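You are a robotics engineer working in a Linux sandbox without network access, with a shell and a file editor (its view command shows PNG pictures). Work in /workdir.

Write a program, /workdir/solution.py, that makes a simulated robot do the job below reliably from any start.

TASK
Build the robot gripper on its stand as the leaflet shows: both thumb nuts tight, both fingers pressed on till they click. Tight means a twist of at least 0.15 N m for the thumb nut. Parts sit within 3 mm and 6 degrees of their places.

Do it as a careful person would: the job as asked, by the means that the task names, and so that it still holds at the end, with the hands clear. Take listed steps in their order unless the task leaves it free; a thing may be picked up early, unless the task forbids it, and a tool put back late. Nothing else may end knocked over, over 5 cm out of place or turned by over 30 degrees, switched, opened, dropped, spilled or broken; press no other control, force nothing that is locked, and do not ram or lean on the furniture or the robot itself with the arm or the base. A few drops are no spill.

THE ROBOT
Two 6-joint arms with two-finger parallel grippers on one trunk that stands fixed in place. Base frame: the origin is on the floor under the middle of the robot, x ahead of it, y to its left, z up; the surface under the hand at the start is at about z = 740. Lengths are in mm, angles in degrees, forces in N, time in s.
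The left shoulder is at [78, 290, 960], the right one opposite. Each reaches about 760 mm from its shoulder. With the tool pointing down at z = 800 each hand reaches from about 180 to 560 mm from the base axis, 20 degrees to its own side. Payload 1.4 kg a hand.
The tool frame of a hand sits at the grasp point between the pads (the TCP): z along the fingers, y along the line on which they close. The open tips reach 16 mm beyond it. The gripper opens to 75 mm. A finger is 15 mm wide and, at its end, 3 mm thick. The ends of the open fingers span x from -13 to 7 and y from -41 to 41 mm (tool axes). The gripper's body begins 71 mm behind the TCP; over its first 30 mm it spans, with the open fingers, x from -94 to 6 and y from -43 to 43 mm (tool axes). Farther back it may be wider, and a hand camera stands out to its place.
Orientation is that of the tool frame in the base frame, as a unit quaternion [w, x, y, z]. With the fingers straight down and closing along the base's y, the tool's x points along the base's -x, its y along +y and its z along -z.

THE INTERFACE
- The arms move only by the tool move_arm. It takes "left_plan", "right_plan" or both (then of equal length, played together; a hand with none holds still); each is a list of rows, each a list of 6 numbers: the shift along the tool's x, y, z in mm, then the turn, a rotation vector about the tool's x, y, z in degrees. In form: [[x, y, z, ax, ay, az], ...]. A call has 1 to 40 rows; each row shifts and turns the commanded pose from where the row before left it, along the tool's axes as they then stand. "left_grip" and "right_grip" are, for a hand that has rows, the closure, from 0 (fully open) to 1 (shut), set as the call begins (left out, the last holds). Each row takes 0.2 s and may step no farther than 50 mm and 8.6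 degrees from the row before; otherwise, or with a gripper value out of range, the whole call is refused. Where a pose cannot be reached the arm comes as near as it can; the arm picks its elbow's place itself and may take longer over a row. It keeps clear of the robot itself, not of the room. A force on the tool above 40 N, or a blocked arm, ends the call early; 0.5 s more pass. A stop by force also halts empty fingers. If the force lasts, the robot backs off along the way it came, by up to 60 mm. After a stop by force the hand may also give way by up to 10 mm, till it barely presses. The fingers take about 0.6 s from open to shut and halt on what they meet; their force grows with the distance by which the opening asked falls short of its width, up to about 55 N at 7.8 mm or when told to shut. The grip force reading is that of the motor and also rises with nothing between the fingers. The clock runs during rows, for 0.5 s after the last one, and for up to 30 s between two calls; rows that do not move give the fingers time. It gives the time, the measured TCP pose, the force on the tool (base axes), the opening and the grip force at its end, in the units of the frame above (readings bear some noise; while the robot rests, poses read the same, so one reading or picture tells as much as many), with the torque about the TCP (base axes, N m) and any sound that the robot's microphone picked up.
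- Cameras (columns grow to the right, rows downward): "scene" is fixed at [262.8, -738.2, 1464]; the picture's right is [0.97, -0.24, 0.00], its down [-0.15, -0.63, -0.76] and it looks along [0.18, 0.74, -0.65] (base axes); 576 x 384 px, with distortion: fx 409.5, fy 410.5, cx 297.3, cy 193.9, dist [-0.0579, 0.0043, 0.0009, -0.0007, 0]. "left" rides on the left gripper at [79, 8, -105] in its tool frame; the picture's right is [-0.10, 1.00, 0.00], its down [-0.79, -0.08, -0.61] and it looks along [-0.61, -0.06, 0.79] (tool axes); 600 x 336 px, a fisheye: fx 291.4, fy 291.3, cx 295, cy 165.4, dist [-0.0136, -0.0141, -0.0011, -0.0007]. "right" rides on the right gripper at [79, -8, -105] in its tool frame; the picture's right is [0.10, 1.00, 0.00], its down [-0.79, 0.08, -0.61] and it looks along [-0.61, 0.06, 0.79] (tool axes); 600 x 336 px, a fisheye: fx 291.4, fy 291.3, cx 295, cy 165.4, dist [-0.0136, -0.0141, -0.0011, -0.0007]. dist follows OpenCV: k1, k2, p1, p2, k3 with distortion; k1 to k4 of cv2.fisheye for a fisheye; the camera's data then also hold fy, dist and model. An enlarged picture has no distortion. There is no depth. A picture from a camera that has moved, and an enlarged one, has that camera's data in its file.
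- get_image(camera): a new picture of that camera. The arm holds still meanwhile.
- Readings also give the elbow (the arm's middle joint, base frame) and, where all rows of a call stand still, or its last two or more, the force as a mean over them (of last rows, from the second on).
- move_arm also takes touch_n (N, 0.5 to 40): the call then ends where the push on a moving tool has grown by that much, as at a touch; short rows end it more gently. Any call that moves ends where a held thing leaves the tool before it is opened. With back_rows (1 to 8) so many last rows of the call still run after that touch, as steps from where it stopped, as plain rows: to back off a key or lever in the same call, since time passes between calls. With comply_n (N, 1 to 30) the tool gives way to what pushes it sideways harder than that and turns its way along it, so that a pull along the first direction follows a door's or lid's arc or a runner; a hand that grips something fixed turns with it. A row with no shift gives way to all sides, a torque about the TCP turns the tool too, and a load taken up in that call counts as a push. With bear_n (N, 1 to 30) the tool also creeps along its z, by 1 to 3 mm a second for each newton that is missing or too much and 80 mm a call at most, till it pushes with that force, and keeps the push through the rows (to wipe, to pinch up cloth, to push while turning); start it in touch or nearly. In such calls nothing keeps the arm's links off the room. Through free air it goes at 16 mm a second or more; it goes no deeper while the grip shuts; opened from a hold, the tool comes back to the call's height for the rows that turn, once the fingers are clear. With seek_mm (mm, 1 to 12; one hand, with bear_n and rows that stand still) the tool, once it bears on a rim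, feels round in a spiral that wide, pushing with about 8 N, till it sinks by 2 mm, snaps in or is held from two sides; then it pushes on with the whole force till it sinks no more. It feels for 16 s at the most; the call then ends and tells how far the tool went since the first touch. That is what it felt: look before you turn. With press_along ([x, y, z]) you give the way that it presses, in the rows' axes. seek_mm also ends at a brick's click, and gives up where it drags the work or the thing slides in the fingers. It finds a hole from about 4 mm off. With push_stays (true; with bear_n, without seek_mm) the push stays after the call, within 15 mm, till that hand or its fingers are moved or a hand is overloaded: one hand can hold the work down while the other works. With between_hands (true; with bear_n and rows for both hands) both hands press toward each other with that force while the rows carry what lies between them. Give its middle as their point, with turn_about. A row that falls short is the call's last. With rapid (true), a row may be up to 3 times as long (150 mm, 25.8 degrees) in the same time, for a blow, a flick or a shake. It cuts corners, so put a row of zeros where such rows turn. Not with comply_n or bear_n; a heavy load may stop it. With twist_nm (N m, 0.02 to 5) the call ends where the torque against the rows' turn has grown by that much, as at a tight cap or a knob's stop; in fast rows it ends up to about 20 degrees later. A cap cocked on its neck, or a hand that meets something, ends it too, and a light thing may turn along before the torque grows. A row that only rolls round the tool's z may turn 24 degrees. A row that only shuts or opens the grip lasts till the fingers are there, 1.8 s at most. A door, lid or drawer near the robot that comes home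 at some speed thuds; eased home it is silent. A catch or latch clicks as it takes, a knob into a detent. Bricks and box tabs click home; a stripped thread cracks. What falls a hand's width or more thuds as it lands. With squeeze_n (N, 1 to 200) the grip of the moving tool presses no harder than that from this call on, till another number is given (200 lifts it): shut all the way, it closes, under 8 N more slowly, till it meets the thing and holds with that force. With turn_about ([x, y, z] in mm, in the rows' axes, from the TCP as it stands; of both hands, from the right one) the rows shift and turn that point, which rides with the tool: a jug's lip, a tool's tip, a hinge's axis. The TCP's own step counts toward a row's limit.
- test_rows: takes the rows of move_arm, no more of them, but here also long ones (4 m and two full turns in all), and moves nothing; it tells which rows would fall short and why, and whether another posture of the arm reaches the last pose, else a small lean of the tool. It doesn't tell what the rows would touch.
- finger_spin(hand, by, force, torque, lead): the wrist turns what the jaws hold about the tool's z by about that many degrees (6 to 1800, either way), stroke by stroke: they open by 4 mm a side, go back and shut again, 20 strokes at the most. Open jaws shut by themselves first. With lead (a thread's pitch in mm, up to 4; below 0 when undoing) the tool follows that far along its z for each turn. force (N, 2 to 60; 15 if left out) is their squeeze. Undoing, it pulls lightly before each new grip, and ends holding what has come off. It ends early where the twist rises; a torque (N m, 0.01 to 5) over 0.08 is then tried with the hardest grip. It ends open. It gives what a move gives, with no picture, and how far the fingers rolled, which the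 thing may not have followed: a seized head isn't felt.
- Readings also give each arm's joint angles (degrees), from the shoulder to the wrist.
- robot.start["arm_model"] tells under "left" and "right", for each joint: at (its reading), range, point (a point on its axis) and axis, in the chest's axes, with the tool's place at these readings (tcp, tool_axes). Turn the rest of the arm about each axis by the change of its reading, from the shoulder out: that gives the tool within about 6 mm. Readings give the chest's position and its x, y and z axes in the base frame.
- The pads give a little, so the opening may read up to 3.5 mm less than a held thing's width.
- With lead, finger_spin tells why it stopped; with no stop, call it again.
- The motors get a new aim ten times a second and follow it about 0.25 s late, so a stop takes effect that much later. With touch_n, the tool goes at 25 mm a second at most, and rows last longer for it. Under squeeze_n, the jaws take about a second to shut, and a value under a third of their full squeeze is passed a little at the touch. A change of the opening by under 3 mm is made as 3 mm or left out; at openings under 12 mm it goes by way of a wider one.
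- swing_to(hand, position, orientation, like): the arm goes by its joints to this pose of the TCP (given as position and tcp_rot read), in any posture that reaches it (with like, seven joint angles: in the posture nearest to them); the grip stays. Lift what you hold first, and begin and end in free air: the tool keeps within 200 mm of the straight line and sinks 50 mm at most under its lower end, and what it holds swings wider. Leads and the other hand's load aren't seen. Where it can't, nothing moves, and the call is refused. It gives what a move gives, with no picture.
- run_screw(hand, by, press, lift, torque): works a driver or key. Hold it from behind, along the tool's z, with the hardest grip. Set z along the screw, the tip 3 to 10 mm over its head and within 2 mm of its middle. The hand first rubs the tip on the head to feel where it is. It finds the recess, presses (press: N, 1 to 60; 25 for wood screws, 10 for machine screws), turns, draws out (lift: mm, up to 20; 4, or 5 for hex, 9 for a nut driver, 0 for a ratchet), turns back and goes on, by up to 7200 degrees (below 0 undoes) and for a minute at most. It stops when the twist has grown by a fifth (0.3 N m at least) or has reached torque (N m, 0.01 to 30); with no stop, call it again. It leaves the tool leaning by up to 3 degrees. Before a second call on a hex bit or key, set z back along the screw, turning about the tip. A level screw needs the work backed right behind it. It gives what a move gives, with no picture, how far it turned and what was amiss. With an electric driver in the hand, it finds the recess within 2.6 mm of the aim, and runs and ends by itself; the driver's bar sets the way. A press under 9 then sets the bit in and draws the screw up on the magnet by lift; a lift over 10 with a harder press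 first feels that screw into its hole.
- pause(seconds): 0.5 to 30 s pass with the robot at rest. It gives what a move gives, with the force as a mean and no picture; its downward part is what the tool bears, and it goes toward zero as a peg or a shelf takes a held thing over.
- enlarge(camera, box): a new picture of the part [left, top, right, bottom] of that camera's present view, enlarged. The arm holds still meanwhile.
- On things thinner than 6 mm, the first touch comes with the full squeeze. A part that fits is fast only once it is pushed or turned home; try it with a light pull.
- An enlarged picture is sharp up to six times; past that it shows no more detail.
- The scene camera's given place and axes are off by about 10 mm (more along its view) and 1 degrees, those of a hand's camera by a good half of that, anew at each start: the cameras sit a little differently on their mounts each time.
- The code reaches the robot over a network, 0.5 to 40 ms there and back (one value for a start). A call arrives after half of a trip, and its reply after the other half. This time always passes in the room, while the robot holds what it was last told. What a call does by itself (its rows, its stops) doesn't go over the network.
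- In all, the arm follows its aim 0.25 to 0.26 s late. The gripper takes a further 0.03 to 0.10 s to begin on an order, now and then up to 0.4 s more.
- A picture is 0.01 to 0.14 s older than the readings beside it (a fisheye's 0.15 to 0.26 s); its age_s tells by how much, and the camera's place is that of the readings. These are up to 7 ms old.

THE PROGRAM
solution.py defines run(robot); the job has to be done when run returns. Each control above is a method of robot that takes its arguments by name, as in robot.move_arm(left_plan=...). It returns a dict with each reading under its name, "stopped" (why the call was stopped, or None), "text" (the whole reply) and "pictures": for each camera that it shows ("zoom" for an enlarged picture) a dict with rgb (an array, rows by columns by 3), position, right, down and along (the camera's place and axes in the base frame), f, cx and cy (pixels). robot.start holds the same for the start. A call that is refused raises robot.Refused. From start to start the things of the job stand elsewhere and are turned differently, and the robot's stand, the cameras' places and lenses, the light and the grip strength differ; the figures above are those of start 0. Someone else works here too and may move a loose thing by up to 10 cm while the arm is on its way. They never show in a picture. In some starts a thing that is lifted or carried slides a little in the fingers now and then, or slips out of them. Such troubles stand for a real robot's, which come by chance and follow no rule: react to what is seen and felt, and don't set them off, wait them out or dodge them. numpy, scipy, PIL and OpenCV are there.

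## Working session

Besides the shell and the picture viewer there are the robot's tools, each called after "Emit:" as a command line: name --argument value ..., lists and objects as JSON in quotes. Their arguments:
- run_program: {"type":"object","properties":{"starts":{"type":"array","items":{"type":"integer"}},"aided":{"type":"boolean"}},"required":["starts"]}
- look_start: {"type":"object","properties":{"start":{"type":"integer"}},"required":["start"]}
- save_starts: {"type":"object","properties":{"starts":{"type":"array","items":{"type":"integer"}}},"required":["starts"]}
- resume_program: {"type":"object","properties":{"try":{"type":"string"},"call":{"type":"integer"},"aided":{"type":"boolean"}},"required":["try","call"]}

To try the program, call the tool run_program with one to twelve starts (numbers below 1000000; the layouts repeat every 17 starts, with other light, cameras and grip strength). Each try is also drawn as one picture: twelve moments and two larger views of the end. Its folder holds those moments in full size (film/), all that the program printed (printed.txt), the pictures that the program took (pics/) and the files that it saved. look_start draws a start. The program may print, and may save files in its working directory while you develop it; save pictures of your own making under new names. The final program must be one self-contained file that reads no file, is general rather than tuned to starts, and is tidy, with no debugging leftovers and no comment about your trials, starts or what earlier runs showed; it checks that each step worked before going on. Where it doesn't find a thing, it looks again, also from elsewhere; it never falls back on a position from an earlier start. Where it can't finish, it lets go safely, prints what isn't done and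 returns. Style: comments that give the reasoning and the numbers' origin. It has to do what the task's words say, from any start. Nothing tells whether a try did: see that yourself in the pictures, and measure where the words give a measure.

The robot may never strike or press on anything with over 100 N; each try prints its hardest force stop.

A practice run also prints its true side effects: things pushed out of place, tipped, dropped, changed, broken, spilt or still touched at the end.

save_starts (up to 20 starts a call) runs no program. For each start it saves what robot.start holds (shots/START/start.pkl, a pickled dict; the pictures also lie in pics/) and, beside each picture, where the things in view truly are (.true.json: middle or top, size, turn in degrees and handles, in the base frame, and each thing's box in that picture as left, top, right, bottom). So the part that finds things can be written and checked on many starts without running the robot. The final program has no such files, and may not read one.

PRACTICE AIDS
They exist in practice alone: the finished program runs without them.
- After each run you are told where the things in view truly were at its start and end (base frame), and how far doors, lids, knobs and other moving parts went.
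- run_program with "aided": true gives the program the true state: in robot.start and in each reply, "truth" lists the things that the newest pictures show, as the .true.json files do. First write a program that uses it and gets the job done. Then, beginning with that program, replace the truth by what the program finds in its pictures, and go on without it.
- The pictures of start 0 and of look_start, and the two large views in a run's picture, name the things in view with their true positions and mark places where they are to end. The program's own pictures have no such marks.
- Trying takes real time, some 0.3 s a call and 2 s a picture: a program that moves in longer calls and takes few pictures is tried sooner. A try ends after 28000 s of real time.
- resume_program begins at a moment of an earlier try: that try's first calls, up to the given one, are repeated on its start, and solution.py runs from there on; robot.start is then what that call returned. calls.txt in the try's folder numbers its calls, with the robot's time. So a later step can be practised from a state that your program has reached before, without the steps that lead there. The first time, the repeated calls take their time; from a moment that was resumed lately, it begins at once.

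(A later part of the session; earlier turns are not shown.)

View /workdir/tmp/m.png

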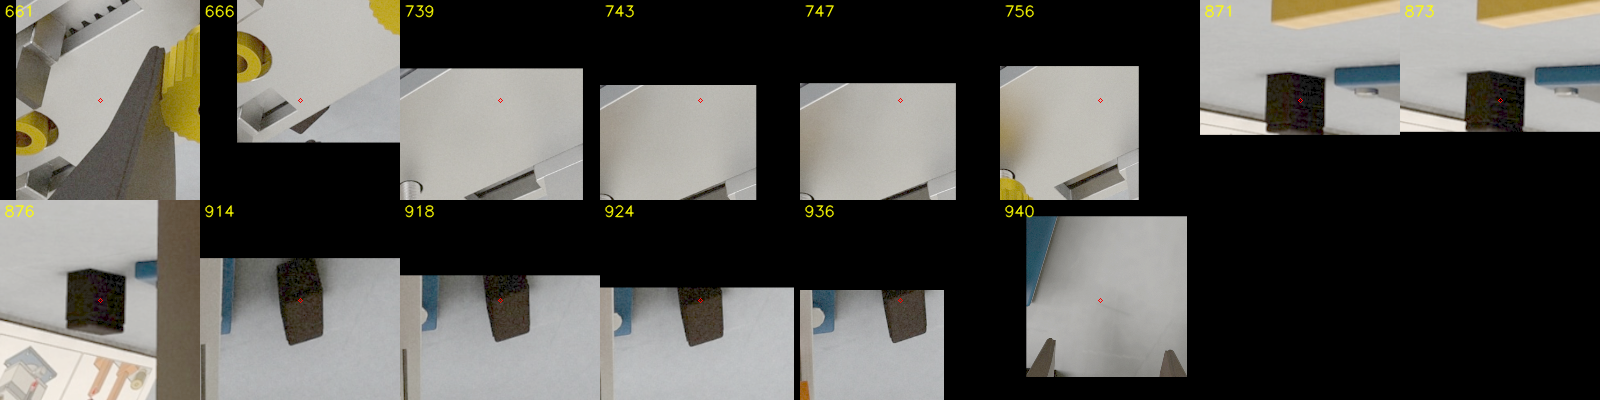

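```bash
cd /workdir; wc -l src/*.py; cat dev/cfg.json; ls runs | tail -20; df -h /workdir | tail -1
```

```text
   294 src/a_geom.py
   240 src/b_fit.py
   107 src/c_chain.py
   179 src/d_shapes.py
    18 src/devlog.py
   281 src/e_arm.py
   234 src/f_space.py
   182 src/g_look.py
   296 src/h_find.py
   318 src/i_grasp.py
   535 src/j_work.py
    91 src/k_screw.py
   217 src/l_main.py
  2992 total
{"resume":null,"until":17}
032_start25
033_start25
034_start25
035_start25
036_start25
037_start25
038_start25
039_start25
040_start25
041_start25
042_start103
042_start106
042_start107
042_start110
043_start110
044_start102
044_start109
044_start113
044_start115
044_start117
/dev/vda        252G  9.5G   72G  12% /
```

```bash
cd /workdir; cat src/j_work.py
```

```text
from i_grasp import *


# ----------------------------------------------------------------------------------------------
# Taking parts up and setting them down.
# ----------------------------------------------------------------------------------------------

SQUEEZE = 35  # N: holds the heaviest part at any lean, and is far from crushing any
RIVAL_ODDS = 1.2  # the wrong way round gets a fifth of the right one's evidence, but for a pad up to all of it


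class Handler(Planner):
    def __init__(self, robot):
        super().__init__(robot)
        self.last_seen = None  # where a part went missing
        self.fallen = set()  # the kinds of which one has gone missing, and may lie any way up since

    def locate(self, arm, thing, reach, spread, rivals=()):
        """Correct a part's pose by a close picture. Halts if the part is gone, or lies as a rival pose has it."""
        model, found = thing.model, []
        picture = arm.picture(thing.middle(), model.radius + reach + 6)
        hiders, back, weight = self.hiders(picture, [thing]), inv(picture.pose), np.array(spread[:3]) ** -2.0
        for W in [thing.pose, *rivals]:
            middle = apply(back @ W, model.middle)
            change, _ = best_shift(picture, [(model, back @ W)], reach * picture.f / middle[2], hiders, coarse=4)
            # Of the places on that line of sight, take the one that the spread makes likeliest.
            ray, to_eye = (picture.pose[:3, :3] @ v for v in (apply(change, middle), -middle))
            slid = to_eye - ray * (ray @ (weight * to_eye)) / (ray @ (weight * ray))
            W, result = settle(picture, model, shift(*slid) @ W, hiders, spread, (14, 7, 3))
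            found.append((*judge(picture, model, back @ W, hiders, result), W))
        k = np.argmax([f[0] / (RIVAL_ODDS if k else 1) for k, f in enumerate(found)])
        _, likely, W = found[k]
        LOG(' locate', k, [round(f[0]) for f in found], likely, delta_of(inv([thing.pose, *rivals][k]) @ W))  # dev
        KEEP('locate ' + thing.kind.name, picture, [(model, back @ W)] + hiders)  # dev
        if likely < 0.2:
            self.lose(thing, "the %s is not where it was")
        # The picture gives the part against the hand, so the arm is corrected rather than the table's height.
        arm.chain = arm.chain.moved(shift(0, 0, thing.middle()[2] - apply(W, model.middle)[2]))
        thing.pose = self.level(thing, [thing.pose, *rivals][k], W)
        if k:
            raise Halt("the %s lies the other way round" % thing.kind.name)

    def rivals(self, thing):
        """The poses that a part's own may be mistaken for: end for end. Only one that has fallen may be upside down."""
        kind, found = thing.kind, []
        for axis in (X, Y, Z) if kind.period == 360 else (X, Y):
            flipped = thing.pose @ about(kind.model.middle, np.r_[0, 0, 0, 180 * axis])
            rest = max(kind.rests, key=lambda rest: rest[2, :3] @ flipped[2, :3])
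            if rest[2, :3] @ flipped[2, :3] > 0.97 and (kind in self.fallen or kind.period == 360):
                W = pose(rot_z(heading(flipped @ inv(rest)))) @ rest
                found.append(shift(*thing.middle() - apply(W, kind.model.middle)) @ W)
        return found

    def grip(self, thing, h, site):
        """Shut the jaws on a part. It is looked at on the way down and again between the jaws, as it may have
        been moved. Gives its pose in the tool's frame in case the jaws have not squared it."""
        arm, true_hold, width = site.arm, site.holds.tools[h], site.holds.widths[h]
        part, tool, opening = site.choice(h)
        hold, closing = inv(thing.pose) @ tool, (inv(thing.pose) @ part @ true_hold)[:3, 1]
        self.travel(arm, arm.chain.joints(tool @ shift(0, 0, -STANDOFF)), opening, rest=0)
        arm.find_aim()
        self.locate(arm, thing, 10, [4, 4, 2, 0.7, 0.7, 5], () if thing.built else self.rivals(thing))
        arm.glide(thing.pose @ hold, 16, rest=2)
        for attempt in range(3):
            if arm.lost_aim:
                raise Halt("the %s hand met something" % arm.side)
            self.locate(arm, thing, 5, [2, 2, 1.2, 0.5, 0.5, 3])
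            now, goal = arm.tool(), thing.pose @ hold
            miss = delta_of(inv(now) @ goal)
            LOG(' at grip', miss)  # dev
            if attempt == 2 or (np.abs(miss) < [2, 1.3, 2, 4, 6, 4]).all():
                break
            arm.nudge(now[:3, 3], (miss.reshape(2, 3) @ now[:3, :3].T).ravel(), np.repeat([0.7, 2.0], 3))
        arm.wait(6, opening=0, squeeze_n=SQUEEZE)
        LOG(' shut', arm.width, width, arm.reply[arm.side + '_grasp_force'])  # dev
        if abs(arm.width - width + 1.2) > 3.5:
            arm.wait(2, opening)
            raise Halt("the %s hand missed the %s" % (arm.side, thing.kind.name))
        # The jaws have centred the part, and squared it with their faces unless friction has kept it askew.
        askew = inv(arm.tool()) @ thing.pose
        square = about(PINCH, np.r_[0, 0, 0, np.degrees(np.cross(askew[:3, :3] @ closing, Y))]) @ askew
        square, askew = (shift(0, -apply(G @ hold, PINCH)[1], 0) @ G for G in (square, askew))
        arm.held, arm.span, self.fresh_grip = (thing, square), width, True
        return askew

    def fetch(self, thing, h, site):
        """Take a part up."""
        askew = self.grip(thing, h, site)
        self.lift(site.arm, 28)
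        site.arm.forget_fix()
        self.weigh_up(site.arm, [askew] if site.skewed[site.checked[h][0]] else [])

    def lift(self, arm, height):
        """Raise a hand straight up, as far toward a height as it can go."""
        for up in np.linspace(height, 0, 5)[:-1]:
            if arm.margin(arm.chain.joints(shift(0, 0, up) @ arm.tool())) > 1:
                return arm.glide(shift(0, 0, up) @ arm.tool(), 9, rest=2)

    def level(self, thing, known, W):
        """A measured pose, with the height and the lean of a known one. A round part that stands upright
        keeps its heading, too."""
        round_one = not thing.kind.period and abs(known[2, 2]) > 0.9
        level = pose(rot_z(0 if round_one else heading(W @ inv(known)))) @ known
        return shift(*(apply(W, thing.model.middle) - apply(level, thing.model.middle)) * [1, 1, 0]) @ level

    def nearest_turn(self, kind, A, B):
        """Of the turns that leave a part as it is, the one that brings B nearest to A."""
        M = A[:2, :3] @ B[:2, :3].T
        angle = np.degrees(np.arctan2(M[1, 0] - M[0, 1], M[0, 0] + M[1, 1]))
        return pose(rot_z(angle - wrap(angle, kind.period) if kind.period else angle))

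    def weigh_up(self, arm, others=()):
        """Measure how a part sits in the jaws. It can have slid along them and swung about their axis."""
        self.check_hold(arm)
        thing, G = arm.held
        model = thing.model
        picture = arm.picture(apply(arm.tool() @ G, model.middle), model.radius + 14)
        hiders, eye = self.hiders(picture, [thing]), inv(arm.mount())
        deeper = unit(apply(G, model.middle) - arm.mount()[:3, 3]) * [1, 0, 1]
        near = [G, *others, shift(*4 * deeper) @ G, shift(*-4 * deeper) @ G]
        swung, found = [about(PINCH, [0, 0, 0, 0, swing, 0]) @ G for swing in range(-48, 49, 8)], []
        for guesses, reach in ((near, 3), (swung, 10)):
            slid = []
            for guess in guesses:
                T = eye @ guess
                change, score = best_shift(picture, [(model, T)], reach * picture.f / 140, hiders, coarse=4)
                moved = inv(eye)[:3, :3] @ (apply(change @ T, model.middle) - apply(T, model.middle))
                slid.append((score, shift(*moved * [1, 0, 1]) @ guess))
            for _, guess in sorted(slid, key=lambda s: -s[0])[:4]:
                result = fit([(picture, model, hiders)], lambda v: [eye @ about(PINCH, v) @ guess], [1.3, 0.8, 1.3, 2, 4, 2])
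                fitted = about(PINCH, result.values) @ guess
                evidence, likely = judge(picture, model, eye @ fitted, hiders, result)
                # A firm grip seldom lets a part go far, so a big change needs stronger evidence.
                change = delta_of(shift(*-PINCH) @ fitted @ inv(G) @ shift(*PINCH))
                found.append((evidence / (1 + (norm(change[:3]) / 12) ** 2 + (change[4] / 25) ** 2), likely, fitted))
        _, likely, best = max(found, key=lambda f: f[0])
        LOG(' in hand', likely, delta_of(shift(*-PINCH) @ best @ inv(G) @ shift(*PINCH)), arm.width)  # dev
        KEEP('hand ' + thing.kind.name, picture, [(model, eye @ best)] + hiders)  # dev
        if likely > 0.24:
            arm.held = thing, best

    def check_hold(self, arm):
        """Jaws that have shut further than the part's width allows have lost it."""
        if arm.width < arm.span - min(5, 0.85 * arm.span):
            thing, G = arm.held
            thing.pose, arm.held = arm.tool() @ G, None
            self.lose(thing, "the %s slipped from the jaws")

    def lose(self, thing, why):
        """Take a part off the map; it has to be looked for before the work goes on."""
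        self.things = [t for t in self.things if t is not thing]
        self.last_seen = thing.middle()
        self.fallen.add(thing.kind)
        raise Halt(why % thing.kind.name)

    def retreat(self, arm):
        """Draw an open hand away, upward or backward, whichever leaves more air."""
        start, ways = arm.tool(), []
        for share in (0.0, 0.5, 1.0):
            way = unit(share * -start[:3, 2] + (1 - share) * Z)
            for length in (60, 40, 20):
                line = [shift(*way * s) @ start for s in np.linspace(0, length, 6)[1:]]
                if arm.margin(arm.chain.joints(line[-1])) > 1:
                    gaps = [self.hand_gap(T, arm.width) for T in line]
                    ways.append((min(min(gaps), 5) + 0.05 * gaps[-1], line[-1]))
                    break
        if ways:
            arm.glide(max(ways, key=lambda w: w[0])[1], 14, rest=1)

    def set_down(self, arm, part, opening):
        """Put the part in hand on the table and let go."""
        thing = arm.held[0]
        self.travel(arm, arm.chain.joints(shift(0, 0, 28) @ part @ inv(arm.held[1])), rest=0)
        self.weigh_up(arm)
        tool = part @ inv(arm.held[1])
        tool = shift(0, 0, max(0.0, self.table + 1 - apply(tool, hand_corners(opening))[:, 2].min())) @ tool
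        # 2 mm more than the arm's model asks for makes sure that it touches; the arm gives way.
        arm.glide(shift(0, 0, -2) @ tool, 9, free=False)
        self.check_hold(arm)
        arm.relax()
        arm.wait(2, opening)
        arm.held, thing.pose = None, part
        self.retreat(arm)

    def put_away(self, arm):
        """Lower a part that fits no plan onto a free spot, as nearly at rest as the hand can get it.
        It settles as it will, so it has to be looked for afterwards."""
        (thing, G), opening, ways = arm.held, min(arm.span + 14, OPEN), []
        for spot, angle, slant in product(self.free_spots(thing), range(0, 360, 30), range(-60, 61, 10)):
            T = pose(rot_z(angle) @ rot_y(180 + slant))
            foot = apply(T @ G, thing.model.corners)[:, 2].min()
            fall = max(0.0, foot + 2.5 - apply(T, hand_corners(opening))[:, 2].min())
            T = shift(*spot - [*apply(T @ G, thing.model.middle)[:2], foot - fall]) @ T
            askew = min(norm(rest[2, :3] - (T @ G)[2, :3]) for rest in thing.kind.rests)
            ways.append((6 * askew + fall / 4 + (slant / 45) ** 2 + norm(spot - arm.tool()[:3, 3]) / 300, T))
        for _, T in sorted(ways, key=lambda way: way[0]):
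            q = arm.chain.joints(np.array([T, shift(0, 0, 30) @ T]))
            if (arm.margin(q).min() > 5 and self.link_gap(arm, q[0]) > 8 and self.hand_gap(T, opening, floor=False) > 5
                    and self.part_gap(thing.model, T @ G, floor=False) > 8):
                self.set_down(arm, T @ G, opening)
                self.lose(thing, "the %s had to be put down")
        raise Stuck("there is no place to put the %s down" % thing.kind.name)


# ----------------------------------------------------------------------------------------------
# Fitting parts. The hand's own camera and the other hand's watch the part and its seat from two
# sides, which takes the arm's errors out and gives the depth that one camera lacks.
# ----------------------------------------------------------------------------------------------

GATE = 3.3, 6.5  # a part is lined up between these heights over its lead-in


class Fitter(Handler):
    pictures = ()  # the newest ones of the assembly

    def assembly(self, skip=()):
        return [t for t in self.things if (t.built or t is self.stand) and t not in skip]

    def sees(self, arm, point):
        """Whether a point lies in the part of a camera's view that its jaws leave free."""
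        x, y, z = apply(inv(arm.camera()), point)
        return abs(x) < 0.5 * z and -0.45 * z < y < 0.03 * z and z < 480

    def post_watcher(self, arm, tools, thing, part, anew=False):
        """Put the other hand where its camera sees a part at its rim, across the working camera's view;
        anew: from another side than it does now."""
        watcher = self.other(arm)
        foot = thing.model.skin()[thing.model.skin()[:, 2] < 10]
        marks = apply(part, foot[self.random.choice(len(foot), 40)])
        focus, busy = marks.mean(0), [arm.chain.joints(T) for T in tools]
        q, eyes = self.viewpoints(watcher, focus, (200, 460), (12, 50), aside=(-20, 20), above=(4, 22), count=8000)
        if self.sees(watcher, focus):
            q, eyes = np.vstack([q, watcher.joints()]), np.vstack([eyes, watcher.camera()[:3, 3]])
        across = unit(focus - eyes) @ unit(focus - (tools[0] @ arm.mount())[:3, 3])
        costs = 5 * across ** 2 + norm(focus - eyes) / 150 + 0.3 * self.effort(watcher, q)
        costs += 12 * anew * np.maximum(unit(focus - eyes) @ unit(focus - watcher.camera()[:3, 3]) - 0.6, 0)
        hand = hand_model(round(arm.width))
        balls, radii = arm_balls(arm, busy[0])[np.r_[2:9, -2, -1], None], BALL_RADII[np.r_[2:9, -2, -1], None]

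        def hidden(eye):
            rays = marks - eye
            share = np.clip(((balls - eye) * rays).sum(-1) / (rays * rays).sum(-1), 0, 1)
            lost = (norm(eye + share[..., None] * rays - balls) < radii).any(0)
            lost |= hand.hit(apply(inv(tools[0]), eye), rays @ tools[0][:3, :3])[0] < 0.99
            return (lost | self.hidden(eye, marks)).mean()

        apart = np.min([self.arms_gap(watcher, q, b) for b in busy], 0) > 40
        apart &= (watcher.chain.tool(q)[:, 2, :3] @ hand_corners(OPEN).T).min(1) + watcher.chain.tool(q)[:, 2, 3] > self.table + 45
        picks = np.flatnonzero(apart)[np.argsort(costs[apart])[:200]]
        costs = np.array([costs[k] + 6 * hidden(eyes[k]) for k in picks])
        watcher.forget_fix()
        found = self.go_first(watcher, q[picks], costs)
        LOG(' watcher', found, len(q), len(picks), norm(focus - watcher.camera()[:3, 3]), hidden(watcher.camera()[:3, 3]), unit(focus - watcher.camera()[:3, 3]) @ unit(focus - (tools[0] @ arm.mount())[:3, 3]))  # dev
< truncated lines 254-282 >
...k, centre)),
                                       self.hiders(picture, self.assembly([thing])), coarse=4)
                picture.arm.chain = picture.arm.chain.moved(shift(*centre - apply(picture.pose @ change @ back, centre)))
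                picture.pose = picture.arm.camera()
        score, weakest = self.refit(thing, group, centre, slip, {})
        if weakest < 0.4:
            self.refit(thing, group, centre, slip, {**self.seek([thing], 12, [0]), **self.seek(group, 5, [0, -4, 4, -8, 8])}, 1.1 * score)

    def where(self, thing):
        holder = self.holder(thing)
        return holder.tool() @ holder.held[1] if holder else thing.pose

    def seek(self, things, reach, leans):
        """New poses for things that have moved together by more than a fit can follow: up to reach mm,
        after a lean about the first one's x axis."""
        views, found = [(picture, self.hiders(picture, things)) for picture in self.pictures], []
        for angle in leans if things else ():
            rock = self.where(things[0]) @ pose(rot_x(angle)) @ inv(self.where(things[0]))
            moved, score = best_place(views, [(t.model, rock @ self.where(t)) for t in things], reach)
            found.append((score, {t: shift(*moved) @ rock @ self.where(t) for t in things}))
        return max(found, key=lambda f: f[0], default=(0, {}))[1]

    def refit(self, thing, group, centre, slip, guesses, to_beat=-1.0):
        """The fit for observe(), from the known poses or from guesses. It is adopted if its count of matched
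        edge points beats a number. Gives that count, and the worst share of a part that is well in view."""
        arms, holder = [picture.arm for picture in self.pictures], self.holder(thing)
        start = {t: guesses.get(t, self.where(t)) for t in [thing] + group}
        steady = [t for t in self.assembly([thing]) if t.kind not in LOOSE]
        owners = list(product(range(len(arms)), [thing] + group[-1:] + steady))
        terms = [(self.pictures[k], t.model, self.hiders(self.pictures[k], [t])) for k, t in owners]
        spread = [([0.7] * 3 + [0.1] * 3) if arm.fixed else ([2.5] * 3 + [0.4] * 3) for arm in arms]
        spread += [slip * np.array([1.5, 0.5, 1.5, 1, 2, 1] if holder else [1, 1, 1, 2, 2, 2])]
        spread += [[1.2, 0.6, 0.3, 2, 1, 1.5]] if group else []
        tool, n = holder and holder.tool(), len(arms)

        def changes(v):
            fixes = [about(centre, six) for six in v.reshape(-1, 6)[:n]]
            if holder:
                moved = {thing: fixes[arms.index(holder)] @ tool @ about(PINCH, v[6 * n:]) @ inv(tool) @ start[thing]}
            else:
                moved = {thing: about(apply(start[thing], thing.model.middle), v[6 * n:]) @ start[thing]}
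            moved.update({t: start[group[0]] @ delta(v[-6:]) @ inv(start[group[0]]) @ start[t] for t in group})
            return fixes, moved

        def places(v):
            fixes, moved = changes(v)
            backs = [inv(fix @ picture.pose) for fix, picture in zip(fixes, self.pictures)]
            return [backs[k] @ moved.get(t, t.pose) for k, t in owners]

        result = fit(terms, places, np.concatenate(spread), (16, 8, 3), 6.0)
        own = [(count, share) for (_, t), count, share in zip(owners, result.counts, result.shares) if t in start]
        score = sum(count * share for count, share in own)
        LOG('  observe' if to_beat < 0 else '  resought %.0f/%.0f' % (score, to_beat), ['%s:%d/%.2f' % (t.kind.name[:4] if t.kind else 'stand', c, s) for (_, t), c, s in zip(owners, result.counts, result.shares) if c > 25], result.values[6 * n:].round(1))  # dev
        if score > to_beat:
            fixes, moved = changes(result.values)
            for k, picture in enumerate(self.pictures): KEEP('observe ' + thing.kind.name, picture, [(t.model, T) for (j, t), T in zip(owners, places(result.values)) if j == k] + self.hiders(picture, [t for _, t in owners]))  # dev
            for picture, arm, fix in zip(self.pictures, arms, fixes):
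                arm.chain, arm.fixed = arm.chain.moved(fix), True
                picture.pose = arm.camera()
            for t, W in moved.items():
                t.pose = W
            if holder:
                holder.held = thing, inv(holder.tool()) @ thing.pose
        return score, min([share for count, share in own if count > 40], default=1.0)

    def best_guess(self, thing, guesses):
        """Of some poses of a part, the one that the newest pictures bear out best after a fit, and how well."""
        terms = [(picture, thing.model, self.hiders(picture, [thing])) for picture in self.pictures]
        found = []
        for W in guesses:
            seen = lambda v: [inv(picture.pose) @ about(apply(W, thing.model.middle), v) @ W for picture in self.pictures]
            result = fit(terms, seen, [1.2, 1.2, 1.2, 2.5, 2.5, 2.5], (10, 5, 3))
            tinted = [likeness(picture, thing.model, T, hiders)[0] for (picture, _, hiders), T in zip(terms, seen(result.values))]
            score = np.dot(result.counts, np.multiply(result.shares, tinted)) / (sum(result.counts) + 10)
            found.append((self.pictures[0].pose @ seen(result.values)[0], score))
        LOG('  guesses', [f[1] for f in found])  # dev
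        return max(enumerate(found), key=lambda f: f[1][1] * (1.15 if f[0] == 0 else 1))[1]

    def offset(self, thing, step):
        """The seat, turned as the part is, and the part's miss: shift of its foot and turn, in base axes."""
        W, seat = self.where(thing), step.seat(self)
        seat = seat @ self.nearest_turn(thing.kind, inv(seat) @ W, np.eye(4))
        return seat, np.r_[W[:3, 3] - seat[:3, 3], turn_of(W[:3, :3] @ seat[:3, :3].T)]

    def line_up(self, arm, cameras, step, aside):
        """Bring the part in hand to the gate, shifted aside by a little. From there it is dipped in by the
        shoulder alone, as other joints would first have to cross their dead bands. The gate lies on the
        arc that passes through the middle of the lead-in, 1 mm under the rim."""
        thing = arm.held[0]
        length = max(np.abs(thing.model.corners[:, :2]).max(), 1)
        tolerance = np.array([0.4 * step.play] * 2 + [1.2] + [min(1.0, 35 / length)] * 2
                             + [np.degrees(0.4 * step.play / length) if thing.kind.period else 2])
        seen, nudges, entry = False, 0, step.rim - 1
        for attempt in range(24):
            seat, miss = self.offset(thing, step)
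            point = seat[:3, 3] + miss[:3]
            arc = arm.chain.jacobian(arm.joints(), point)[:3, 1]
            miss[:3] -= aside + entry * seat[:3, 2] + arc / arc[2] * np.clip(miss[2] - entry, *GATE)
            LOG('  gate', miss)  # dev
            if norm(miss[:3]) > 6 or norm(miss[3:]) > 5:
                arm.glide(about(point, -miss + [0, 0, 1.5, 0, 0, 0]) @ arm.tool(), 12, rest=1)
                arm.relax()
                seen = False
            elif not seen:
                self.observe(cameras, thing, step)
                seen = True
            elif (np.abs(miss) < (1.2 + 0.06 * attempt) * tolerance).all() or not arm.nudge(point, -miss, tolerance):
                if nudges < 1:
                    break
                seen, nudges = False, -2
            else:
                nudges += 1
            self.check_hold(arm)

    def dip(self, arm, step):
        """Lower the part in hand from the gate to just past its rim. Tells whether it went that far."""
        thing, q = arm.held[0], arm.joints()
        seat, miss = self.offset(thing, step)
        fall, height = arm.chain.jacobian(q, seat[:3, 3] + miss[:3])[2, 1], max(step.rim - 5.5, -2)
        arm.follow(q + np.outer([0.4, 0.7, 1], [0, (height - miss[2]) / fall, 0, 0, 0, 0]), free=False)
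        self.check_hold(arm)
        LOG('  dip to', height, self.offset(thing, step)[1], arm.force)  # dev
        return self.offset(thing, step)[1][2] < height + 3

    def sink(self, arm, step, height):
        """Lower the part in hand straight toward a height over its seat. Gives the height that it reached."""
        thing = arm.held[0]
        arm.follow(arm.straight(self.offset(thing, step)[0] @ shift(0, 0, height) @ inv(arm.held[1])), free=False)
        self.check_hold(arm)
        LOG('  sink to', height, self.offset(thing, step)[1], arm.force)  # dev
        return self.offset(thing, step)[1][2]

    def press(self, arm, cameras, step):
        """Push the part in hand home: a finger till it snaps, any other part till it is down."""
        thing, seat = arm.held[0], step.seat(self)
        point = apply(seat, step.socket)
        for force in (14, 20, 26, 32) if step.click else (6, 12):
            if arm.snapped if step.click else self.offset(thing, step)[1][2] < 1.0:
                break
            arm.wait(1, squeeze_n=200)
            arm.push(point, -force * Z)
            arm.relax(2)
            self.check_hold(arm)
            self.observe(cameras, thing, step)
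            LOG('  pressed', force, arm.snapped, self.offset(thing, step)[1])  # dev
            if arm.lost_aim:
                arm.find_aim()

    def slide(self, step, finger):
        """How far a finger, and with it its rack, lies from its place along the rack's channel, as a shift."""
        along = self.stand.pose[:3, 0]
        return along * (along @ (apply(self.where(finger), step.socket) - apply(step.nominal(self), step.socket)))

    def slide_back(self, arm, cameras, step):
        """A rack slides easily in its channel. Move it back to its place by the finger or the pad in hand."""
        thing = arm.held[0]
        for _ in range(4):
            miss = self.slide(step, thing) if step.click else self.slide(step.on, self.placed[step.on])
            LOG('  rack off by', miss)  # dev
            if norm(miss) < 1.0:
                break
            before = self.where(thing)
            arm.glide(shift(*-miss) @ arm.tool(), 3, free=False)
            arm.relax()
            for lower in self.under(step):
                lower.pose = shift(*unit(miss) * (unit(miss) @ (self.where(thing) - before)[:3, 3])) @ lower.pose
            self.observe(cameras, thing, step)

    def insert(self, arm, cameras, step, drop, tries):
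        """Line the part in hand up and lower it, till it has passed its rim. Gives the least height reached.
        It goes down in stages, as the arm presses the harder the farther its aim lies beyond a stop."""
        thing, aside, lowest = arm.held[0], np.zeros(3), np.inf
        for _ in range(tries):
            self.line_up(arm, cameras, step, aside)
            stages = sorted({max(drop - 2, step.rim - 11), drop - 2}, reverse=True)
            for stage in stages if self.dip(arm, step) or thing.kind not in CAPS else ():
                if self.sink(arm, step, stage) > stage + 3.5:
                    break
            self.observe(cameras, thing, step)
            seat, miss = self.offset(thing, step)
            LOG(' down', miss)  # dev
            lowest = min(lowest, miss[2])
            if lowest < step.past(drop):
                return lowest
            # Where it has stuck tells on which side it caught.
            aside = np.clip(aside - 0.4 * (miss[:3] - miss[2] * seat[:3, 2]) * [1, 1, 0], -0.6, 0.6)
            if arm.lost_aim:
                arm.find_aim()
            self.lift(arm, step.rim + 5 - miss[2])
        self.lift(arm, 8)
        return lowest

    def fit_part(self, arm, step, part, opening):
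        """Put the part in hand into its seat, let go, and see whether it sits."""
        thing = arm.held[0]
        over = lambda height: shift(0, 0, height) @ part @ inv(arm.held[1])
        watch = lambda anew=False: self.post_watcher(arm, [over(step.rim + 3), over(step.clear + 6)], thing,
                                                     shift(0, 0, step.rim + 3) @ part, anew)
        watcher = watch()
        self.travel(arm, arm.chain.joints(over(step.clear + 6)), rest=0)
        cameras = [arm] + (watcher if watcher and self.sees(watcher[0], part[:3, 3]) else watch())
        arm.find_aim()
        self.weigh_up(arm)
        self.observe([arm], thing, step, 1.5)
        arm.snapped, drop = False, step.drop(inv(arm.held[1]), arm.span)
        lowest = self.insert(arm, cameras, step, drop, 3)
        if lowest >= step.past(drop):
            cameras = [arm] + watch(anew=True)
            lowest = min(lowest, self.insert(arm, cameras, step, drop, 4))
        if lowest >= step.past(drop):
            if thing.kind is PAD and PAD in self.fallen and lowest > step.rim - 1.3:
                # Its ends look much alike, and this one doesn't even go over the finger's bevel.
                arm.held = thing, arm.held[1] @ about(PAD.model.middle, np.r_[0, 0, 0, 180 * X])
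            raise Halt("the %s won't go in" % thing.kind.name)
        if drop == 0:
            self.press(arm, cameras, step)
        if step.click:
            if not arm.snapped and not self.holds_fast(arm, cameras, step):
                raise Halt("the finger hasn't clicked")
            self.slide_back(arm, cameras, step)
        arm.relax()
        arm.wait(2, opening)
        seat, miss = self.offset(thing, step)
        arm.held, thing.pose = None, shift(*miss[:2], 0) @ seat
        self.retreat(arm)
        self.check_seat(cameras, thing, step, miss[2])

    def holds_fast(self, arm, cameras, step):
        """Try a light pull on the part in hand."""
        arm.push(apply(step.seat(self), step.socket), 4 * Z)
        arm.relax(2)
        self.observe(cameras, arm.held[0], step)
        return self.offset(arm.held[0], step)[1][2] < 0.8

    def check_seat(self, cameras, thing, step, height, least=0.12):
        """See whether a part that was let go at a height has got to its seat. If it hasn't by a second
        look from elsewhere either, it counts as loose again."""
        start = thing.pose
        # The task allows 3 mm and 6 degrees; two cameras measure to about 0.5 mm and 1 degree.
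        for second, limit in enumerate((2.2, 2.5)):
            if second:
                thing.pose = start
                cameras = self.watch_with_both(thing)
            self.observe(cameras, thing, step, 1.5)
            thing.pose, score = self.best_guess(thing, [shift(0, 0, up) @ thing.pose for up in np.arange(0, max(height, 0) + 1.5, 3)])
            seat, miss = self.offset(thing, step)
            LOG('SEATED', thing.kind.name, miss, score)  # dev
            if score >= least and norm(miss[:3]) < limit + (len(cameras) < 2) and norm(miss[3:]) < 5.5:
                thing.built, self.placed[step] = True, thing
                thing.pose = shift(*miss[:2], 0) @ seat @ pose(rot_z(miss[5]))
                return
        if score < least:
            self.lose(thing, "the %s is not to be seen in its seat")
        raise Halt("the %s doesn't sit right" % thing.kind.name)
```

```bash
cd /workdir; sed -n 250,286p src/j_work.py; cat src/l_main.py
```

```text
        costs = np.array([costs[k] + 6 * hidden(eyes[k]) for k in picks])
        watcher.forget_fix()
        found = self.go_first(watcher, q[picks], costs)
        LOG(' watcher', found, len(q), len(picks), norm(focus - watcher.camera()[:3, 3]), hidden(watcher.camera()[:3, 3]), unit(focus - watcher.camera()[:3, 3]) @ unit(focus - (tools[0] @ arm.mount())[:3, 3]))  # dev
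        return [watcher] if found else []

    def watch_with_both(self, thing, below=0):
        """Point both cameras at a part of the assembly, or at a spot below it, from different sides."""
        target = thing.middle() - below * Z
        first, second = sorted(self.arms, key=lambda arm: norm(target - arm.chain.foot))
        first.forget_fix()
        if not self.look_at(first, target, 60, (230, 330), (25, 55)):
            raise Halt("no view of the %s" % thing.kind.name)
        return [first] + self.post_watcher(first, [first.tool()], thing, shift(0, 0, -below) @ thing.pose)

    def under(self, step):
        """The parts that rock and slide together under a step's part, from the lowest up."""
        return self.under(step.on) + [self.placed[step.on]] if step.on and step.on.kind in LOOSE else []

    def observe(self, arms, thing, step, slip=1.0, margin=12):
        """Fit the assembly and a part to a picture from each of the arms. This corrects the arms for the
        time being, the part's pose (in the jaws, if it is held), and that of the loose parts under it.
        slip scales how far the part may have moved."""
        rim, group = apply(step.seat(self), [0, 0, step.rim]), self.under(step)
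        reach = np.vstack([apply(self.where(thing), thing.model.corners), rim - 15, rim + 15]
                          + [t.middle() for t in group[1:]])
        centre = (reach.min(0) + reach.max(0)) / 2
        self.pictures = [arm.picture(centre, norm(reach - centre).max() + margin) for arm in arms]
        for picture in self.pictures:
            if not picture.arm.fixed:
                back = inv(picture.pose)
                solids = [(t.model, back @ t.pose) for t in self.assembly([thing])]
                change, _ = best_shift(picture, solids, 7 * picture.f / norm(apply(back, centre)),
                                       self.hiders(picture, self.assembly([thing])), coarse=4)
                picture.arm.chain = picture.arm.chain.moved(shift(*centre - apply(picture.pose @ change @ back, centre)))
                picture.pose = picture.arm.camera()
        score, weakest = self.refit(thing, group, centre, slip, {})
from k_screw import *


# ----------------------------------------------------------------------------------------------
# The whole job: the steps in their order, and what to do when one of them goes wrong.
# ----------------------------------------------------------------------------------------------

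class Builder(Screwer):
    def __init__(self, robot):
        super().__init__(robot)
        self.done = []

    def search(self, kind, step=None):
        """Look for a part: in its seat if it went missing there, then round its last place, then everywhere."""
        places, near = self.tiles(35), self.last_seen
        self.last_seen = None
        if near is not None:
            if step and norm((near - step.seat(self)[:3, 3])[:2]) < 40 + kind.model.radius and self.fell_in(step):
                return
            spot = np.r_[near[:2], self.table]
            ring = [spot + rot_z(a) @ [130, 0, 0] for a in (0, 180, 90, 270)]
            places = [spot] + [p for p in ring if self.walls[1].depth(p + [0, 0, 5]) > 0 and p[0] > 180] + sorted(places, key=lambda p: norm(p - spot))
        if not self.survey(places, None, [kind]) and not self.survey(self.tiles(-25), None, [kind]):
            raise Stuck("the %s is nowhere to be seen" % kind.name)

    def fell_in(self, step):
        """Whether a part that went missing over its seat is to be seen in it or on its rim."""
        thing = Thing(step.kind, step.seat(self))
        cameras = self.watch_with_both(thing)
        self.things.append(thing)
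        try:
            self.check_seat(cameras, thing, step, step.rim, 0.3)
        except Halt:
            pass
        self.last_seen = None
        return thing in self.things

    def recover(self):
        """Get both hands free, and know their places again."""
        for arm in self.arms:
            if arm.lost_aim:
                arm.find_aim()
            if arm.held:
                self.check_hold(arm)
            elif arm.opening < 1:
                arm.relax(opening=arm.width + 14)
            if self.gap(arm, arm.joints(), alone=True) < 10:
                self.lift(arm, 25) if arm.held else self.retreat(arm)
            arm.forget_fix()

    def leg(self, thing, step):
        """Take the next leg of a part's way; tells whether it has arrived. A grip that fails is shunned."""
        try:
            h, site = self.plan(thing, step)
        except Stuck:
            if self.holder(thing):
                self.put_away(self.holder(thing))
            raise
        part, _, opening = site.choice(h)
        arm, carried = site.arm, site.arm.held is not None
        try:
            if not carried:
                self.fetch(thing, h, site)
            elif site.step:
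                self.fit_part(arm, step, part, opening)
            else:
                self.set_down(arm, part, opening)
        except Halt:
            self.shunned.append((arm, site.holds.tools[h], bool(site.step)))
            self.fresh_grip = False
            raise
        for hand in self.arms:
            hand.forget_fix()
        return carried and site.step is step

    def pick(self, kind, step):
        """The part in hand, or else the loose one of a kind that is nearest to the seat."""
        held = [arm.held[0] for arm in self.arms if arm.held]
        return (held + sorted(self.loose(kind), key=lambda t: norm(t.middle() - step.seat(self)[:3, 3])))[0]

    def bring(self, kind, step=None, thing=None):
        """Bring a part of a kind to its seat, or a given one to a free spot, whatever happens on the way."""
        self.shunned, trouble = [], None
        for _ in range(24):
            try:
                if trouble:
                    trouble = self.recover()
                if self.last_seen is not None or sum(t.kind is kind and not t.built for t in self.things) == 0:
                    self.search(kind, step)
                if step in self.placed or (not step and thing not in self.things):
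                    return
                thing = self.pick(kind, step) if step else thing
                if self.leg(thing, step):
                    return
            except Stuck:
                if not (step and thing and self.make_room(thing)):
                    raise
            except (Halt, self.robot.Refused) as halt:
                LOG('HALT', halt)  # dev
                trouble = halt
        raise Stuck(str(trouble or "the %s never got to its place" % kind.name))

    def make_room(self, thing):
        """Move the nearest loose neighbour of a part that no grip can get at."""
        near = [t for t in self.standing([thing]) if t.kind and not t.built and t.kind not in (BOARD, MAST, COVER)
                and norm(t.middle() - thing.middle()) < 130 + t.model.radius]
        if near and thing in self.standing():
            neighbour = min(near, key=lambda t: norm(t.middle() - thing.middle()) - t.model.radius)
            self.bring(neighbour.kind, thing=neighbour)
            return True
        return False

    def fasten(self, step):
        for attempt in range(4):
            try:
                return self.tighten(step)
            except (Halt, self.robot.Refused) as halt:
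                LOG('HALT', halt)  # dev
                if attempt == 3:
                    raise
                self.recover()

    def set_aside(self):
        """Take loose parts away from the stand while they can still be reached."""
        for thing in self.walled_in():
            try:
                self.bring(thing.kind, thing=thing)
            except Stuck:
                self.let_go()

    def build(self):
        for arm in self.arms:
            arm.find_aim()
        self.find_all()
        self.set_aside()
        for step in STEPS:
            self.bring(step.kind, step)
            if step.thread:
                self.fasten(step)
            self.done.append(step)
        self.final_check()

    def right_finger(self, step, pad_step):
        """The later steps may have slid a finger with its rack along the channel. With its pad on, it may also
        stay tipped inward by the 4 degrees that the rack's play allows, which is 5 mm at the pad."""
        pad = self.placed[pad_step]
        for beyond in (0.3, 0.3, 1.0, -0.4, 1.0, None):
            try:
                self.recover()
                self.observe(self.watch_with_both(pad, 15), pad, pad_step, 0.7, 25)
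                slid, tipped, _ = (inv(pad_step.nominal(self)) @ pad_step.seat(self))[:3, 3]
                LOG('FINAL', slid, tipped, self.offset(pad, pad_step)[1], self.offset(self.placed[step], step)[1])  # dev
                if beyond is None or (abs(slid) < 1.7 and abs(tipped) < 2.2):
                    break
                self.guide_back(step, pad_step, beyond * np.sign(tipped) * (abs(tipped) > 2))
            except (Halt, self.robot.Refused) as halt:
                LOG('HALT', halt)  # dev
                self.things += [pad] * (pad not in self.things)
        if norm((pad_step.seat(self) - pad_step.nominal(self))[:3, 3]) > 3:
            self.done.remove(step)

    def guide_back(self, step, pad_step, beyond):
        """Shut the jaws on a pad where it would be if its finger stood upright, or a little beyond that,
        which tips the finger back onto the rack's flat. Then slide all three to their place."""
        pad, slid = self.placed[pad_step], shift(*self.slide(step, self.placed[step]))
        for lower in (step.on, step):
            self.placed[lower].pose = slid @ lower.nominal(self)
        across = Holds([hold for hold in holds_of(PAD).found if abs(hold[0][1, 1]) > 0.9])
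        _, h, site = self.easiest_grip(pad, pad_step.seat(self) @ shift(0, -beyond, 0), across)
        if not site:
            raise Stuck("no hand gets at the finger pad")
        arm, (_, tool, opening) = site.arm, site.choice(h)
        sliding = norm(slid[:3, 3]) > 1.2
        watcher = self.post_watcher(arm, [tool, tool @ shift(0, 0, -STANDOFF)], pad, pad.pose) if sliding else []
        arm.forget_fix()
        self.grip(pad, h, site)
        try:
            if sliding:
                self.observe([arm] + watcher, pad, pad_step)
                self.slide_back(arm, [arm] + watcher, pad_step)
        finally:
            arm.held, pad.pose = None, pad_step.seat(self)
            arm.relax(3, opening)
        self.retreat(arm)

    def final_check(self):
        for step, pad_step in zip(FINGER_STEPS, PAD_STEPS):
            self.right_finger(step, pad_step)

    def let_go(self):
        """Put a part that is still in hand on the table."""
        for arm in self.arms:
            for _ in range(3):
                try:
                    self.recover()
                    if arm.held:
                        self.leg(arm.held[0], None)
                except (Halt, self.robot.Refused):
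                    continue

    def withdraw(self):
        """Leave everything standing, with both hands empty and far from it."""
        self.let_go()
        for arm in self.arms + self.arms[:1]:
            self.park(arm)


def run(robot):
    builder = Builder(robot)
    try:
        builder.build()
    except (Halt, robot.Refused) as halt:
        print("Stopped:", halt)
    finally:
        builder.withdraw()
        left = [step.kind.name for step in STEPS if step not in builder.done]
        print("Not done: " + ", ".join(left) if left else "The gripper is built.")
```

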